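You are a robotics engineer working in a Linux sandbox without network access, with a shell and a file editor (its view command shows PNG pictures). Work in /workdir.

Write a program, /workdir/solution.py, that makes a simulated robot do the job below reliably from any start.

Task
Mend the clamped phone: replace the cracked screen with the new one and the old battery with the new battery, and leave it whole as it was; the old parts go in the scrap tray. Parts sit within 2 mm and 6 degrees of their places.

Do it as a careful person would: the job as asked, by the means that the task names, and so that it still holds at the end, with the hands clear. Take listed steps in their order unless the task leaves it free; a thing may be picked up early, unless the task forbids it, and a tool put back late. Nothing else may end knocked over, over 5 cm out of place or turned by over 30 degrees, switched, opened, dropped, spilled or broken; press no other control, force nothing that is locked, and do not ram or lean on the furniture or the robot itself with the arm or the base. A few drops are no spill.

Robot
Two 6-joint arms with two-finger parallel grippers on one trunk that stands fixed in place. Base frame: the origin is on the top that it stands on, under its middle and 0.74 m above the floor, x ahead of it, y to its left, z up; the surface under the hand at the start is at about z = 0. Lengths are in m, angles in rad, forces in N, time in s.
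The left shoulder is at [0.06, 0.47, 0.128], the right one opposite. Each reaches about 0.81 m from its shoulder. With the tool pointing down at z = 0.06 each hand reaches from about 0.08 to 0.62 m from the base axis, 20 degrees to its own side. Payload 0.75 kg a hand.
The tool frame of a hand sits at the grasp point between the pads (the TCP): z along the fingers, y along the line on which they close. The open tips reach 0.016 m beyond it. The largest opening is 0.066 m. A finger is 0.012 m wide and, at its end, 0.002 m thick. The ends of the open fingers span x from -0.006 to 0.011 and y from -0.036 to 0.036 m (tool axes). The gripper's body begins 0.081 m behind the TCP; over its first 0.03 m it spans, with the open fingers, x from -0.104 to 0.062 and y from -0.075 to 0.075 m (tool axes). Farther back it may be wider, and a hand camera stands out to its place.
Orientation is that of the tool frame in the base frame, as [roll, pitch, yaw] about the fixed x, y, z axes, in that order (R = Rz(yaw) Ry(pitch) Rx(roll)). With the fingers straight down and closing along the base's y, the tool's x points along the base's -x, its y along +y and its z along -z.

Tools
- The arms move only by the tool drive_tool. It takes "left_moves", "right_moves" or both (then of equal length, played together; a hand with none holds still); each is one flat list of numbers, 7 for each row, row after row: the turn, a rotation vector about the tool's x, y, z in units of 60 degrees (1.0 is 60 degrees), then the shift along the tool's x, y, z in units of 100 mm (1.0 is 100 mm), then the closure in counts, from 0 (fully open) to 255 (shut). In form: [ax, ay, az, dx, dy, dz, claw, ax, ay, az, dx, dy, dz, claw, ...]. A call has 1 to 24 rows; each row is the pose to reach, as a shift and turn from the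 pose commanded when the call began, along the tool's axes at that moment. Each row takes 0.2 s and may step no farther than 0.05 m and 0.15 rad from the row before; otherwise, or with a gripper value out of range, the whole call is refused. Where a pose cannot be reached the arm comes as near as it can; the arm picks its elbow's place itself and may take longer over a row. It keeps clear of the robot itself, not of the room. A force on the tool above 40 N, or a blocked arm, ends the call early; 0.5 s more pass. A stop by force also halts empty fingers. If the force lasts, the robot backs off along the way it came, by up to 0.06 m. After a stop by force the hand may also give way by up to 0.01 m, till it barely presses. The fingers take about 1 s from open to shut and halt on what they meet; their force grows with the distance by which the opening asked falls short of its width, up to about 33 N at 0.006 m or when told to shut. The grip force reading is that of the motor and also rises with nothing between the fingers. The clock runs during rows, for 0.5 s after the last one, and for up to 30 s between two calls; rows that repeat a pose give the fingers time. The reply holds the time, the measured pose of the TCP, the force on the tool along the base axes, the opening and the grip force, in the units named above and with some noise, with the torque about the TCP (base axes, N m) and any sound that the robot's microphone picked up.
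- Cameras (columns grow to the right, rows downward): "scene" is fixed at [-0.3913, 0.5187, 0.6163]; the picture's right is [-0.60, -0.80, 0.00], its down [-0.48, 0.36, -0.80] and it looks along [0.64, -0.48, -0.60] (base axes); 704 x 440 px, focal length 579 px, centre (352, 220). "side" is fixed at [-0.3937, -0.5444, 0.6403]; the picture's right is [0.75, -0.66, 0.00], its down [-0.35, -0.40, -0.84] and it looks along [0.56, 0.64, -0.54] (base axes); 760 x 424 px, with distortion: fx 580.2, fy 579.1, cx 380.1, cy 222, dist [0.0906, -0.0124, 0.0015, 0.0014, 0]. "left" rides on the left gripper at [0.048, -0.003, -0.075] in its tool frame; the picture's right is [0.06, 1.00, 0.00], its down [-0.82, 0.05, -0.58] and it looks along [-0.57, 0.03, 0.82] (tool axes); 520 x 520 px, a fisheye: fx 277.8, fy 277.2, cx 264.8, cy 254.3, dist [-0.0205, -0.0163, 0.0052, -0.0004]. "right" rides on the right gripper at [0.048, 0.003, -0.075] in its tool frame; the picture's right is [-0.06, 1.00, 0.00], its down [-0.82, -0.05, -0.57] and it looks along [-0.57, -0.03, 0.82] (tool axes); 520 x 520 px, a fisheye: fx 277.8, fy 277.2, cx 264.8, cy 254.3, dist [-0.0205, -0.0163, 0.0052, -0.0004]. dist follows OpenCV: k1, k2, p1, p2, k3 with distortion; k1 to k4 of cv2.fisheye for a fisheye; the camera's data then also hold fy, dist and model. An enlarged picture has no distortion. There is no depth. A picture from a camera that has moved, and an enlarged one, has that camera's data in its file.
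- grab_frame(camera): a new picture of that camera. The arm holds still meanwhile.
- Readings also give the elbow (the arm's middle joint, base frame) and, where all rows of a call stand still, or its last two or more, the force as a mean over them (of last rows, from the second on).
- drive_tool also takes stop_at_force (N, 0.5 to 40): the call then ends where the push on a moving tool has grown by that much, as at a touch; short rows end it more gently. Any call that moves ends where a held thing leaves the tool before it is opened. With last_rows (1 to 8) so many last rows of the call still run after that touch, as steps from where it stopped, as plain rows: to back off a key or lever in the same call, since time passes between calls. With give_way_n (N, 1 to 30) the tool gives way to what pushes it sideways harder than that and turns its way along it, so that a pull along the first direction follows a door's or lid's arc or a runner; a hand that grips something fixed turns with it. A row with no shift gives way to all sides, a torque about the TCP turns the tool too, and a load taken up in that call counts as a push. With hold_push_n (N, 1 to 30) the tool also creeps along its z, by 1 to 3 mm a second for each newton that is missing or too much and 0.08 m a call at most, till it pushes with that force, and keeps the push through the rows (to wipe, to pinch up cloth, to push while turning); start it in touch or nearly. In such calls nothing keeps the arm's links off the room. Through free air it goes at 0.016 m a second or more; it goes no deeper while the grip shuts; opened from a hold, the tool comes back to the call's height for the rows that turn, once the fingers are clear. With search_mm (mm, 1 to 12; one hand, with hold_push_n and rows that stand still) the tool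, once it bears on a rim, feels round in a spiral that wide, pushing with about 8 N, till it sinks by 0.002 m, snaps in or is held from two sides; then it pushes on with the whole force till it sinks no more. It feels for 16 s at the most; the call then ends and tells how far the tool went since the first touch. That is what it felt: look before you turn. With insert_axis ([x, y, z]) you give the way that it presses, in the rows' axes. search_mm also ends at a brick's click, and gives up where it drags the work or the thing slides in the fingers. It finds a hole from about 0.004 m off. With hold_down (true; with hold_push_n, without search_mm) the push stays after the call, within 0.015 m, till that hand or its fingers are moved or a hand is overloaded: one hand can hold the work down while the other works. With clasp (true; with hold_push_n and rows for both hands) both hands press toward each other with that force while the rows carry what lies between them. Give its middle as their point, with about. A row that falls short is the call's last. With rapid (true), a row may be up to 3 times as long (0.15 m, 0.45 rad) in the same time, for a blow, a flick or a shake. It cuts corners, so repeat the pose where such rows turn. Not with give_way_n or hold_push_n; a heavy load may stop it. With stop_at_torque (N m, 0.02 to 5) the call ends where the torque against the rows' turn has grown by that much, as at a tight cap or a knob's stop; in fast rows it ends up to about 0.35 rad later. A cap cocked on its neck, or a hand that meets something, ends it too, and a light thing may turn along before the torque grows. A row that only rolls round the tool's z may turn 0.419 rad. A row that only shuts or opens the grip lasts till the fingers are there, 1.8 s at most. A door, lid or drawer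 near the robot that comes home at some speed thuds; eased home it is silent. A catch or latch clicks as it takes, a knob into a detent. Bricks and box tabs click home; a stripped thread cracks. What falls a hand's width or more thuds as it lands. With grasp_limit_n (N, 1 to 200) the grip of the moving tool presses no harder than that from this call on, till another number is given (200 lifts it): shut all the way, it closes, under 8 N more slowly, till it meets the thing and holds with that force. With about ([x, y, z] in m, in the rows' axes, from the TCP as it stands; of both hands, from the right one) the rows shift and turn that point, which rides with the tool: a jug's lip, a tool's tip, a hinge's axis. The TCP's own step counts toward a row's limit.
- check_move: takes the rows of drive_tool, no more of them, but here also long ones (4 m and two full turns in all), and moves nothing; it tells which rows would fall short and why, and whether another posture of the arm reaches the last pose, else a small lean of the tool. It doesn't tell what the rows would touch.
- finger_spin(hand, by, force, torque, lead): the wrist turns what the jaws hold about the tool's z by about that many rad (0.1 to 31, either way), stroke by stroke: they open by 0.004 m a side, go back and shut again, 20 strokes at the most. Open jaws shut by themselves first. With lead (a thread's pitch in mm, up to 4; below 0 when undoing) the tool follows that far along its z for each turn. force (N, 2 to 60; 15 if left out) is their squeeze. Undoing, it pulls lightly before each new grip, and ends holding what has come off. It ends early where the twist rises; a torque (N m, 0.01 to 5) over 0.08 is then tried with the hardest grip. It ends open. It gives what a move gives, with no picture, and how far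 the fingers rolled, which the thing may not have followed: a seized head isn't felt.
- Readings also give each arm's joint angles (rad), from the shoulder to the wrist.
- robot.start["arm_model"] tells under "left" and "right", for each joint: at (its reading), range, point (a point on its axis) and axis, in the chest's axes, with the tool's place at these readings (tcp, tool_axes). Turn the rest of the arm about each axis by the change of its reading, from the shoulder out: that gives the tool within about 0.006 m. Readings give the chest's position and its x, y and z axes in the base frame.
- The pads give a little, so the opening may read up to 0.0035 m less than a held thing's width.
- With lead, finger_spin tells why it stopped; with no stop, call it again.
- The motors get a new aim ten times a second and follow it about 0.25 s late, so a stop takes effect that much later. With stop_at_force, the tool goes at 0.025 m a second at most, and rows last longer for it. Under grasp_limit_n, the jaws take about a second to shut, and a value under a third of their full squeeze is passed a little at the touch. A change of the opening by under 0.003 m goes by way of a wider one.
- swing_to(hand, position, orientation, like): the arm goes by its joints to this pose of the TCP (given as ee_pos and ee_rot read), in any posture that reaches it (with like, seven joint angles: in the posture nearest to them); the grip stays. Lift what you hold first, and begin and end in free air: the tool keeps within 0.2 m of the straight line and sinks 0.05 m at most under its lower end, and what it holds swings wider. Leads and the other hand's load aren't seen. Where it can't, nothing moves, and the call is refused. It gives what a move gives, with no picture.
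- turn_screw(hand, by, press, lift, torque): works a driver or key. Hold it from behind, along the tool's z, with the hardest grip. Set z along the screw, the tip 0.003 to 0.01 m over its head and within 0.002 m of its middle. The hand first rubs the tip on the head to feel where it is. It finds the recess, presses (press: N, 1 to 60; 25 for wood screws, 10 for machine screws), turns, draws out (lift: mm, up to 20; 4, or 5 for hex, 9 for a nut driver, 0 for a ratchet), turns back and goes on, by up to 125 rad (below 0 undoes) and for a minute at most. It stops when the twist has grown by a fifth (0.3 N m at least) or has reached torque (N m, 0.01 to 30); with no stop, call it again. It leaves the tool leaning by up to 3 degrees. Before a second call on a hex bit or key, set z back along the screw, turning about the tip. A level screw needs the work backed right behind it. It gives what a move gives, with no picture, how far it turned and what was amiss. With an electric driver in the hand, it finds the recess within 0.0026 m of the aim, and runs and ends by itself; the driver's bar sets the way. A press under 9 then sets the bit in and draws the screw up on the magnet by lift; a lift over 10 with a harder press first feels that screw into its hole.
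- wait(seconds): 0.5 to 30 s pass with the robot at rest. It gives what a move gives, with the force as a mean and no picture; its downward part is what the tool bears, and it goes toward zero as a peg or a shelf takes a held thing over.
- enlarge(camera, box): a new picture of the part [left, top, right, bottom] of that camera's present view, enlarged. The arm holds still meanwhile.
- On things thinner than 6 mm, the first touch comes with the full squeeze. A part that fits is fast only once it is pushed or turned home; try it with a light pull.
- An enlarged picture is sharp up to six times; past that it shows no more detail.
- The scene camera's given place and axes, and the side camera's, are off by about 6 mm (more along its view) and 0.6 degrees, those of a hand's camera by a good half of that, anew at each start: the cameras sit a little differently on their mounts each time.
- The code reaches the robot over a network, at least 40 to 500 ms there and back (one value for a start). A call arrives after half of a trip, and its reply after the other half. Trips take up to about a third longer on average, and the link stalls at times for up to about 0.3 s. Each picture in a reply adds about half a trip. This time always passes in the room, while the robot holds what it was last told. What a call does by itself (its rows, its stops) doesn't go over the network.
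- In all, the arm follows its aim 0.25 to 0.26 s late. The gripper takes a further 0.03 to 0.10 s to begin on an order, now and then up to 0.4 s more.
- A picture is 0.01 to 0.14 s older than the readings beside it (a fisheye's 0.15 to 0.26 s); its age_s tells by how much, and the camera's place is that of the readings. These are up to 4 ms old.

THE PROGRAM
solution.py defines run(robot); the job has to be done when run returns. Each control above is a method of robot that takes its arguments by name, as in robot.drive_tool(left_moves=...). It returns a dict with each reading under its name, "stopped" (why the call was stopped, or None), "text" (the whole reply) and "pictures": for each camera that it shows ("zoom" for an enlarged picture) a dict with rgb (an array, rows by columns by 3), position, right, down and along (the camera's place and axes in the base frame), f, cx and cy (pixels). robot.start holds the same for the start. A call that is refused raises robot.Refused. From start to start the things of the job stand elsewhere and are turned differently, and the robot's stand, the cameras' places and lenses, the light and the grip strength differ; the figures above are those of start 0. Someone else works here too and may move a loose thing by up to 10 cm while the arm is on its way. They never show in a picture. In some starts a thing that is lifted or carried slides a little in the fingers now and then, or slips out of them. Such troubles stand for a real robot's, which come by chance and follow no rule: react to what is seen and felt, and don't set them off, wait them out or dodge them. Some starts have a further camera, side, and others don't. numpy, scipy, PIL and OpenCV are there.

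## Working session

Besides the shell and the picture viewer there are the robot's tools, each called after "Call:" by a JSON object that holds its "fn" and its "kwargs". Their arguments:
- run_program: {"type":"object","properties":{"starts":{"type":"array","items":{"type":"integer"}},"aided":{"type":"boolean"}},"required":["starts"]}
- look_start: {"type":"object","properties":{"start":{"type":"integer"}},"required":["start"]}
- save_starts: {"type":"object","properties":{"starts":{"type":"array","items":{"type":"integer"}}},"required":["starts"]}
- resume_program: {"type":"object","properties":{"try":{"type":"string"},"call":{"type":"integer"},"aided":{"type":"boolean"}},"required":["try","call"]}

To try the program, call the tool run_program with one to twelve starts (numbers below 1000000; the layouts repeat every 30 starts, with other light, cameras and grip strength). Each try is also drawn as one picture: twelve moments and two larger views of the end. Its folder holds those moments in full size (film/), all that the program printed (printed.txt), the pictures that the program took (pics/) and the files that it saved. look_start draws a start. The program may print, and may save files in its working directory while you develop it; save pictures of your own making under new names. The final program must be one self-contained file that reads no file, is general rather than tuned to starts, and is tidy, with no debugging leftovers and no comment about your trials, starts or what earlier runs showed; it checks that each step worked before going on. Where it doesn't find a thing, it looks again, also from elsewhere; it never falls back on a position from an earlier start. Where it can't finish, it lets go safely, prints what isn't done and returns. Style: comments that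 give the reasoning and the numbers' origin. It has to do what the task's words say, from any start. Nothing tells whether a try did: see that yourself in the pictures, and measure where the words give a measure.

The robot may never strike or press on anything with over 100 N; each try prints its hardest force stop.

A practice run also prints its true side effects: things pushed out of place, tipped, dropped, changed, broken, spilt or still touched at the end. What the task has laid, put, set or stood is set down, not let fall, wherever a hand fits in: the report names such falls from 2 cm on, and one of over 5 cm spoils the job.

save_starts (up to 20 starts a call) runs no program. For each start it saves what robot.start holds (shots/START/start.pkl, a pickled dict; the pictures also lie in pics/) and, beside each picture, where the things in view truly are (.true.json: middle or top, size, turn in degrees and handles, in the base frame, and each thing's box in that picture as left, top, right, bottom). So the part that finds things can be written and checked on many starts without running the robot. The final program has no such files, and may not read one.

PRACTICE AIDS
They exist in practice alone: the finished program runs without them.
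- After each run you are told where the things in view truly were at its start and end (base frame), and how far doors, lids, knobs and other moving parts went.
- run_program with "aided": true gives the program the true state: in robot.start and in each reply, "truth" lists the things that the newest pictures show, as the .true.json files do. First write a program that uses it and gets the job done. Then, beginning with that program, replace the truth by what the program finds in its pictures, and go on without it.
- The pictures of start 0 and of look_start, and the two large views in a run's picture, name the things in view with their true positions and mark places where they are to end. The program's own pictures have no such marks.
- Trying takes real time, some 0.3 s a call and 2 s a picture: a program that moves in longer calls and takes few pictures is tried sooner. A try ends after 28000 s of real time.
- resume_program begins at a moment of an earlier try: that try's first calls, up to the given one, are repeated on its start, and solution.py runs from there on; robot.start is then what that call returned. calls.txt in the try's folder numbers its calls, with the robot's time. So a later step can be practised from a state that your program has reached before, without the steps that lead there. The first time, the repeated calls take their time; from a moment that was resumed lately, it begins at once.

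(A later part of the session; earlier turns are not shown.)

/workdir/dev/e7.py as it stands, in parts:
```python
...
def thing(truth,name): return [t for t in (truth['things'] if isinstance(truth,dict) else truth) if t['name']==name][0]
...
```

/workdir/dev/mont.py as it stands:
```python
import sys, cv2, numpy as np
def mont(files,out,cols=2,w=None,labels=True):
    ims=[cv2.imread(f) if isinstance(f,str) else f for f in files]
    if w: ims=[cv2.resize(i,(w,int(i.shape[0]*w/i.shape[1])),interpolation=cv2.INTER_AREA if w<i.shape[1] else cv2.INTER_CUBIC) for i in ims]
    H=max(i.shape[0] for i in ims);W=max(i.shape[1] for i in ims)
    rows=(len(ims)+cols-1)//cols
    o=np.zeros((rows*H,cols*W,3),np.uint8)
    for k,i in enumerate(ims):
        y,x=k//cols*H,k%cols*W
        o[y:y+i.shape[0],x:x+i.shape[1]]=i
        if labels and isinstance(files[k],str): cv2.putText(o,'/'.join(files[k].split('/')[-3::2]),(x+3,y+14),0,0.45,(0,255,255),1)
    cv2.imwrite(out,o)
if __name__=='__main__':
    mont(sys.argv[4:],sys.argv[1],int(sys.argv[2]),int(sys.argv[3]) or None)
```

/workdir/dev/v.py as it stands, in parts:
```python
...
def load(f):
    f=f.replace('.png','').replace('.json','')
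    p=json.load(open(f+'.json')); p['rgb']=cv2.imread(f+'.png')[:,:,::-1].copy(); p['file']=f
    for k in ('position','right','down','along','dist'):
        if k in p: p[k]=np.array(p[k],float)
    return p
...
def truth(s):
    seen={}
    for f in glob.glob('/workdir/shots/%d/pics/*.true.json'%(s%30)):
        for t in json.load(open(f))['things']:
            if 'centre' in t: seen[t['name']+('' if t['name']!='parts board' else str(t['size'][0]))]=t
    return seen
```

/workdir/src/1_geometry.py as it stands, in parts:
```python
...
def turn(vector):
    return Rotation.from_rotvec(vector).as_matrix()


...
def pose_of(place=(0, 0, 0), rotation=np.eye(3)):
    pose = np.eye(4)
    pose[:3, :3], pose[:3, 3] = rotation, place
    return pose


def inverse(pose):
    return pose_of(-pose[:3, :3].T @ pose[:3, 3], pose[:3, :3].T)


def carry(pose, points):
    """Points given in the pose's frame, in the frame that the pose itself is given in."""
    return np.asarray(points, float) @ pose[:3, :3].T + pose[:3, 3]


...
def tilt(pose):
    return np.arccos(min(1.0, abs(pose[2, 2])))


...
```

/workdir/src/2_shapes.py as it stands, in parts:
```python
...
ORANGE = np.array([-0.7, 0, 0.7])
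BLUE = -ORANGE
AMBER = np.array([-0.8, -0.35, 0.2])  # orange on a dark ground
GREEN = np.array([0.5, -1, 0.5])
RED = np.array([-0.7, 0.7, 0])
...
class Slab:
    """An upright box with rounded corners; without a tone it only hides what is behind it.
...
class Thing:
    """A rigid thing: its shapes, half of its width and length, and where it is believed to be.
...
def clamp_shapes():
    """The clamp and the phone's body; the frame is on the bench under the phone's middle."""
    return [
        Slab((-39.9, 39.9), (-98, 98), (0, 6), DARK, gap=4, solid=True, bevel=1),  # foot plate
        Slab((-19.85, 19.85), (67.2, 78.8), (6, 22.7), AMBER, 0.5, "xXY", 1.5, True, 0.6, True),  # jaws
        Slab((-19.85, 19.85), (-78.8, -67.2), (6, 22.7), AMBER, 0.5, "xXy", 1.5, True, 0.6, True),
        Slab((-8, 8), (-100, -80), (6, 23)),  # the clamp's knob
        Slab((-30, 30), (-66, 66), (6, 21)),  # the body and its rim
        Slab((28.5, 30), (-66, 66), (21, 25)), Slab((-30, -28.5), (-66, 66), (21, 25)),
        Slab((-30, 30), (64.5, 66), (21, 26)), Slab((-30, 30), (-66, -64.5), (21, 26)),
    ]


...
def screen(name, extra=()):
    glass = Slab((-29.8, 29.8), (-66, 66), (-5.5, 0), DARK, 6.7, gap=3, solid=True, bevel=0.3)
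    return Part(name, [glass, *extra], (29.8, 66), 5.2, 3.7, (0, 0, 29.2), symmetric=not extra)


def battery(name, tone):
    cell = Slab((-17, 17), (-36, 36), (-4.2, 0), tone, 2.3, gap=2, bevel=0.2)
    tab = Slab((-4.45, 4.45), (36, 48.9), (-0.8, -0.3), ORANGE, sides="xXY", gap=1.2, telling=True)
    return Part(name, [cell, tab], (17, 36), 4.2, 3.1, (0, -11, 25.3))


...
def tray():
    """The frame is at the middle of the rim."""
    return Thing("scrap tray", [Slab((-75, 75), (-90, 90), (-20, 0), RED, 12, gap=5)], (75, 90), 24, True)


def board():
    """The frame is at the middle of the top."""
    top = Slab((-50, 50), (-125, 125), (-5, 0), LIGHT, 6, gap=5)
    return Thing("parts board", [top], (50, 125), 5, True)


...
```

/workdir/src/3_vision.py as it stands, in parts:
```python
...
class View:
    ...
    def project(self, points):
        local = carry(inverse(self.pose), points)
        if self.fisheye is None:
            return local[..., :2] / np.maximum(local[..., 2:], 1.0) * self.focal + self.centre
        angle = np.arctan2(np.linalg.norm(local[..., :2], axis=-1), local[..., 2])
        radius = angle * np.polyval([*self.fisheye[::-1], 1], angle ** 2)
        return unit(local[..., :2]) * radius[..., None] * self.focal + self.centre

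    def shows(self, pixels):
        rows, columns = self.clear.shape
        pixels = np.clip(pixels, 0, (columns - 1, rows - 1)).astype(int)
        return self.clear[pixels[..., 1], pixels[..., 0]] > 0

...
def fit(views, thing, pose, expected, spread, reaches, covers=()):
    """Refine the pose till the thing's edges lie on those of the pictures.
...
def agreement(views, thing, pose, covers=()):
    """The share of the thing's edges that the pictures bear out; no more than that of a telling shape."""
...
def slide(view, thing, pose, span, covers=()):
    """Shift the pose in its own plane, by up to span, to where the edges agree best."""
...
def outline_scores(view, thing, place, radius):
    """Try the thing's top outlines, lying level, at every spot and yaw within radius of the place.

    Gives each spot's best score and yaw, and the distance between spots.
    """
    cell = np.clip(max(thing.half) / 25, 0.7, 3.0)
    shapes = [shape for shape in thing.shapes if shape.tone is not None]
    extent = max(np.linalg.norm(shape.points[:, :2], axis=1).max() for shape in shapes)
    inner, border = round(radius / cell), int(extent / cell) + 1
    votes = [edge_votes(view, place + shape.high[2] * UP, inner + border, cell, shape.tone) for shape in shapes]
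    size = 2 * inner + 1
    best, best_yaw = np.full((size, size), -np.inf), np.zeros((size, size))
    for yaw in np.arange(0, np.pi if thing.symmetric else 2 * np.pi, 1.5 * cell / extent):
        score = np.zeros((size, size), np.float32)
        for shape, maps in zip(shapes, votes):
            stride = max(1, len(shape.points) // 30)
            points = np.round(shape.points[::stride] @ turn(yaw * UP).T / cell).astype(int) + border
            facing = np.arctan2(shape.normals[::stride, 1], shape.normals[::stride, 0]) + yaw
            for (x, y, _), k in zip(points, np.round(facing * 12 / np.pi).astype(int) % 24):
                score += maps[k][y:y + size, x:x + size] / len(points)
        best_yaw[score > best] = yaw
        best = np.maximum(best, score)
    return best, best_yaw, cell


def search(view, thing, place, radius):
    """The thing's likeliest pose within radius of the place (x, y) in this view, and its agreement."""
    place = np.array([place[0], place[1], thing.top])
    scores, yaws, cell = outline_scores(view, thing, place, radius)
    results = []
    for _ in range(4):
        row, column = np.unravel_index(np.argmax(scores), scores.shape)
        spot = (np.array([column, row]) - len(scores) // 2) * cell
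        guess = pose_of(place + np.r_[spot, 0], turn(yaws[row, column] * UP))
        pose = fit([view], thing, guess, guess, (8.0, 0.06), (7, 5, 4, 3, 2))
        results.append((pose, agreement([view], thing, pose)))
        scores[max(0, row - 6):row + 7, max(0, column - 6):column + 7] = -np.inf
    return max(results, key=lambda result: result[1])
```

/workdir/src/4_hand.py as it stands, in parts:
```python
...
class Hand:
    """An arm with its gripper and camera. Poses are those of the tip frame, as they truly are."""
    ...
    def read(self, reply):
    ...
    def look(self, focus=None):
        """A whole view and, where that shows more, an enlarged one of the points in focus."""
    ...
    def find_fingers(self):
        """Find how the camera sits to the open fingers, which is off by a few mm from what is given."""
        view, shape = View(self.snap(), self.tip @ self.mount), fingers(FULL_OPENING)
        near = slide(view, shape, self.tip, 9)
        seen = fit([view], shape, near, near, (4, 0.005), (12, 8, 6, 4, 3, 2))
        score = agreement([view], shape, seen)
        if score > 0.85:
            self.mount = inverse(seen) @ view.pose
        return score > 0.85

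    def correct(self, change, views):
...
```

View /workdir/dev/m1.png

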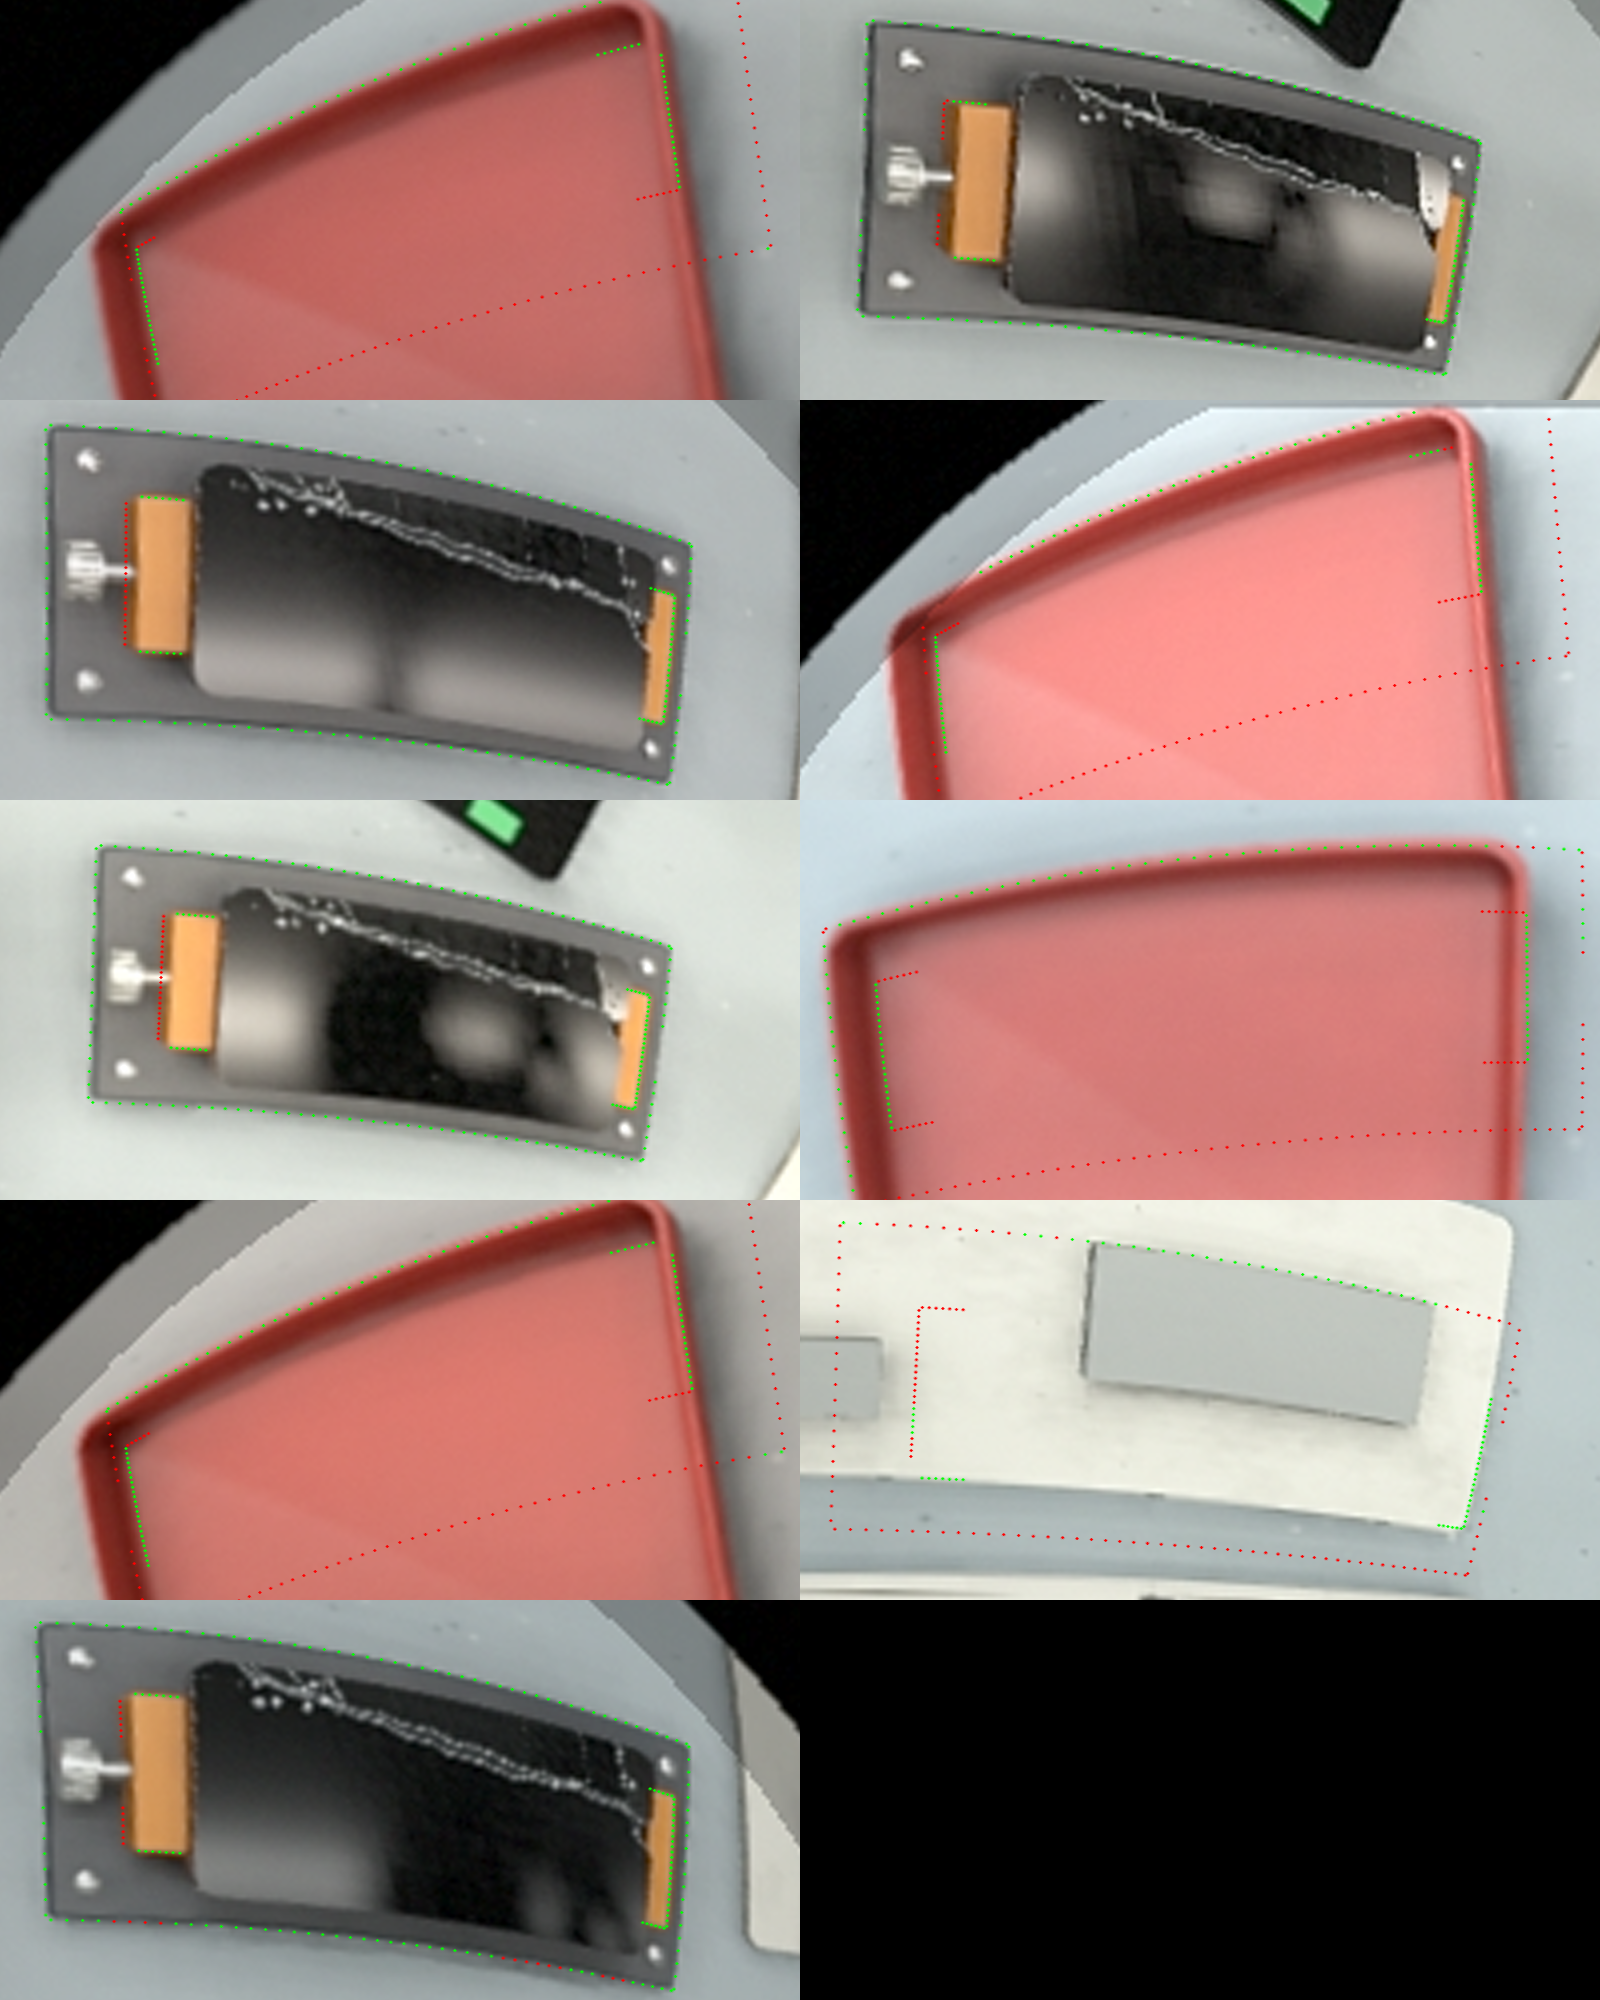

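```bash
cd /workdir && python3 - <<'E'
p='src/2_shapes.py'; s=open(p).read()
s=s.replace('AMBER = np.array([-0.8, -0.35, 0.2])  # orange on a dark ground\n','')
s=s.replace('''(6, 22.7), AMBER, 0.5, "xXY", 1.5, True, 0.6, True),  # jaws''','''(6, 22.7), ORANGE, 0.5, "xXY", 1.5, bevel=0.6, telling=True),  # jaws''')
s=s.replace('''(6, 22.7), AMBER, 0.5, "xXy", 1.5, True, 0.6, True),''','''(6, 22.7), ORANGE, 0.5, "xXy", 1.5, bevel=0.6, telling=True),''')
open(p,'w').write(s)
p='src/3_vision.py'; s=open(p).read()
a=s.index('def search')
s=s[:a]+'''def search(view, thing, place, radius, covers=()):
    """The thing's likeliest pose within radius of the place (x, y) in this view, and its agreement."""
    place = np.array([place[0], place[1], thing.top])
    scores, yaws, cell = outline_scores(view, thing, place, radius)
    best = None, 0.0
    for _ in range(16):
        row, column = np.unravel_index(np.argmax(scores), scores.shape)
        scores[max(0, row - 7):row + 8, max(0, column - 7):column + 8] = -np.inf
        spot = (np.array([column, row]) - len(scores) // 2) * cell
        guess = pose_of(place + np.r_[spot, 0], turn(yaws[row, column] * UP))
        pose = fit([view], thing, guess, guess, (8.0, 0.06), (7, 5, 4, 3, 2), covers)
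        score = agreement([view], thing, pose, covers)
        # The leaflet's pictures of the parts fit only at a wrong height or slant, and a thing that
        # is mostly out of sight can't be told from others.
        if (score > best[1] and abs(pose[2, 3] - thing.top) < 30 and tilt(pose) < 0.3
                and in_sight(view, thing, pose) > 0.45):
            best = pose, score
        if best[1] > 0.9 or np.isinf(scores).all():
            break
    return best


def in_sight(view, thing, pose):
    """The share that is in the picture of the least visible of the thing's outline and telling shapes."""
    shapes = [shape for k, shape in enumerate(thing.shapes) if shape.telling or k == 0]
    return min(view.shows(view.project(carry(pose, shape.points))).mean() for shape in shapes)
'''
s=s.replace("cell = np.clip(max(thing.half) / 25, 0.7, 3.0)","cell = np.clip(max(thing.half) / 22, 0.8, 4.5)")
open(p,'w').write(s)
p='src/4_hand.py'; s=open(p).read()
s=s.replace('''        near = slide(view, shape, self.tip, 9)
        seen = fit([view], shape, near, near, (4, 0.005), (12, 8, 6, 4, 3, 2))
        score = agreement([view], shape, seen)
        if score > 0.85:
            self.mount = inverse(seen) @ view.pose
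        return score > 0.85
''','''        starts = [slide(view, shape, self.tip @ pose_of(depth * UP), 10) for depth in (-5, 0, 5)]
        poses = [fit([view], shape, start, start, (4, 0.005), (12, 8, 6, 4, 3, 2)) for start in starts]
        scores = [agreement([view], shape, pose) for pose in poses]
        if max(scores) > 0.88:
            self.mount = inverse(poses[np.argmax(scores)]) @ view.pose
        return max(scores) > 0.88
''')
open(p,'w').write(s)
E
cat > dev/t2.py <<'E'
from v import *
ims=[]
for s in range(0,34):
    st=pickle.load(open('shots/%d/start.pkl'%s,'rb')); tr=truth(s); out='%2d'%s
    for side in ('right','left'):
        class R: 
            start=st
            def grab_frame(self,camera): return st
        h=Hand(R(),side); ok=h.find_fingers(); v=h.look()[0]; out+=' | %d'%ok
        todo=[(Thing('clamp',clamp_shapes(),(40,98),0,True),'cracked screen'),(tray(),'scrap tray'),(board(),'parts board0.25')] if side=='right' else [(battery('b',BLUE),'new battery'),(screen('s',[Slab((-8,8),(53,62),(0,0),GREEN,gap=1.5,telling=True)]),'new screen')]
        for th,name in todo:
            if name not in tr: continue
            t0=time.time(); pose,q=search(v,th,(250,-80) if side=='right' else (250,200),230); c=1000*np.array(tr[name]['centre'])
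            out+=' %s %.2f d%3.0f %.1fs'%(name[:5] if name[0]!='n' else name[4:7],q,-1 if pose is None else np.linalg.norm(pose[:2,3]-c[:2]),time.time()-t0)
    print(out)
E
python3 dev/t2.py
```

```text
 0 | 1 crack 0.98 d 19 0.2s scrap 0.98 d 15 0.1s parts 1.00 d 12 0.1s | 1 bat 0.99 d  4 0.9s scr 0.51 d163 0.8s
 1 | 1 crack 0.96 d 14 0.2s scrap 0.98 d  7 0.1s parts 1.00 d 15 0.1s | 1 bat 1.00 d 17 1.0s scr 1.00 d 10 0.3s
 2 | 0 crack 0.30 d162 0.9s scrap 1.00 d  9 0.1s parts 1.00 d  7 0.1s | 1 bat 1.00 d 10 0.9s scr 0.40 d430 0.8s
 3 | 1 crack 1.00 d 22 0.2s scrap 1.00 d 17 0.1s parts 1.00 d 28 0.1s | 1 bat 1.00 d 30 0.8s scr 0.41 d 99 0.6s
 4 | 1 crack 1.00 d 11 0.2s scrap 0.99 d 11 0.1s parts 1.00 d 10 0.1s | 1 bat 1.00 d 34 0.8s scr 0.99 d 30 0.3s
 5 | 1 crack 0.99 d 11 0.2s scrap 1.00 d  7 0.1s parts 1.00 d 10 0.1s | 1 bat 1.00 d 18 0.8s scr 0.35 d245 0.7s
 6 | 1 crack 1.00 d 10 0.2s scrap 0.96 d 20 0.1s parts 1.00 d  1 0.1s | 1 bat 0.92 d 10 0.8s scr 0.32 d138 0.7s
 7 | 1 crack 0.96 d 14 0.2s scrap 0.83 d  2 0.4s parts 0.92 d 15 0.1s | 1 bat 1.00 d  9 0.8s scr 1.00 d  5 0.2s
 8 | 1 crack 0.57 d  3 1.0s scrap 0.94 d 14 0.1s parts 1.00 d  5 0.1s | 1 bat 1.00 d 16 0.9s scr 0.89 d 13 0.8s
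 9 | 1 crack 0.37 d262 0.9s scrap 0.93 d 16 0.1s parts 1.00 d  4 0.1s | 1 bat 1.00 d 12 0.9s scr 0.92 d  7 0.3s
10 | 1 crack 0.91 d  8 0.2s scrap 0.97 d 11 0.1s parts 1.00 d 12 0.1s | 1 bat 1.00 d 12 1.1s scr 0.36 d158 1.0s
11 | 1 crack 0.91 d  4 0.3s scrap 0.99 d  5 0.1s parts 1.00 d  5 0.1s | 1 bat 0.98 d 32 0.9s scr 0.41 d483 0.9s
12 | 1 crack 0.35 d184 1.1s scrap 0.83 d 22 0.6s parts 1.00 d 10 0.1s | 1 bat 0.99 d 29 1.1s scr 0.46 d143 0.8s
13 | 1 crack 0.99 d 12 0.2s scrap 0.52 d 17 0.5s parts 1.00 d 12 0.1s | 1 bat 1.00 d  6 1.1s scr 0.39 d148 1.0s
14 | 1 crack 0.89 d 10 1.0s scrap 1.00 d 11 0.1s parts 1.00 d 15 0.1s | 1 bat 1.00 d 13 1.1s scr 0.76 d 22 1.0s
15 | 1 crack 0.99 d  9 0.3s scrap 1.00 d 19 0.1s parts 1.00 d  3 0.1s | 1 bat 1.00 d  8 1.0s scr 0.82 d 12 0.9s
16 | 1 crack 1.00 d 13 0.3s scrap 0.98 d 10 0.1s parts 1.00 d 17 0.1s | 1 bat 0.95 d 29 1.0s scr 1.00 d 22 0.4s
17 | 1 crack 0.05 d338 0.7s scrap 0.03 d113 0.5s parts 0.20 d371 0.6s | 1 bat 0.98 d  3 1.0s scr 0.47 d506 0.9s
18 | 1 crack 1.00 d  6 0.2s scrap 0.95 d  9 0.1s parts 1.00 d  4 0.2s | 1 bat 1.00 d  8 1.0s scr 0.43 d263 1.0s
19 | 1 crack 0.97 d  5 0.3s scrap 0.95 d  8 0.1s parts 1.00 d  2 0.1s | 1 bat 0.99 d 16 1.0s scr 0.38 d251 0.9s
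20 | 1 crack 0.93 d 11 0.3s scrap 0.98 d  9 0.1s parts 1.00 d 13 0.1s | 1 bat 1.00 d 12 1.0s scr 0.29 d194 0.9s
21 | 1 crack 0.92 d  6 0.2s scrap 1.00 d  2 0.1s parts 1.00 d  7 0.1s | 1 bat 1.00 d 14 1.2s scr 0.28 d146 0.8s
22 | 1 crack 1.00 d  7 0.3s scrap 0.98 d 13 0.1s parts 1.00 d  4 0.1s | 1 bat 1.00 d  8 1.0s scr 0.33 d186 0.8s
23 | 1 crack 1.00 d  5 0.2s scrap 0.98 d  5 0.1s parts 1.00 d  4 0.1s | 1 bat 0.29 d375 1.4s scr 0.23 d430 0.8s
24 | 1 crack 0.83 d 11 0.9s scrap 0.99 d  5 0.1s parts 1.00 d  9 0.1s | 1 bat 1.00 d 26 0.8s scr 0.40 d372 0.9s
25 | 1 crack 1.00 d 22 0.2s scrap 0.99 d 19 0.1s parts 1.00 d 25 0.1s | 1 bat 1.00 d 14 0.9s scr 0.95 d  9 0.3s
26 | 1 crack 1.00 d 10 0.2s scrap 0.89 d 13 0.5s parts 1.00 d  5 0.1s | 1 bat 1.00 d  2 1.1s scr 0.98 d 12 0.3s
27 | 1 crack 0.41 d153 0.9s scrap 1.00 d 20 0.1s parts 1.00 d 14 0.1s | 1 bat 0.28 d273 1.4s scr 0.42 d377 1.0s
28 | 1 crack 1.00 d 22 0.3s scrap 0.96 d 13 0.1s parts 1.00 d 18 0.3s | 1 bat 0.34 d  4 1.6s scr 0.31 d383 0.8s
29 | 1 crack 1.00 d 12 0.2s scrap 0.98 d 12 0.1s parts 1.00 d 15 0.1s | 1 bat 0.48 d 31 1.3s scr 0.41 d367 0.9s
30 | 1 crack 0.83 d 18 1.0s scrap 0.98 d 15 0.1s parts 1.00 d 12 0.1s | 1 bat 0.95 d  5 0.9s scr 0.20 d306 0.9s
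31 | 1 crack 1.00 d 16 0.3s scrap 0.94 d  9 0.1s parts 1.00 d 17 0.1s | 1 bat 1.00 d 18 0.9s scr 1.00 d 12 0.3s
32 | 1 crack 0.73 d 12 0.9s scrap 0.78 d 10 0.6s parts 1.00 d  9 0.1s | 1 bat 1.00 d 10 0.8s scr 0.34 d142 0.8s
33 | 1 crack 1.00 d 25 0.2s scrap 1.00 d 20 0.1s parts 1.00 d 32 0.1s | 1 bat 1.00 d 27 0.9s scr 0.47 d101 0.9s
```

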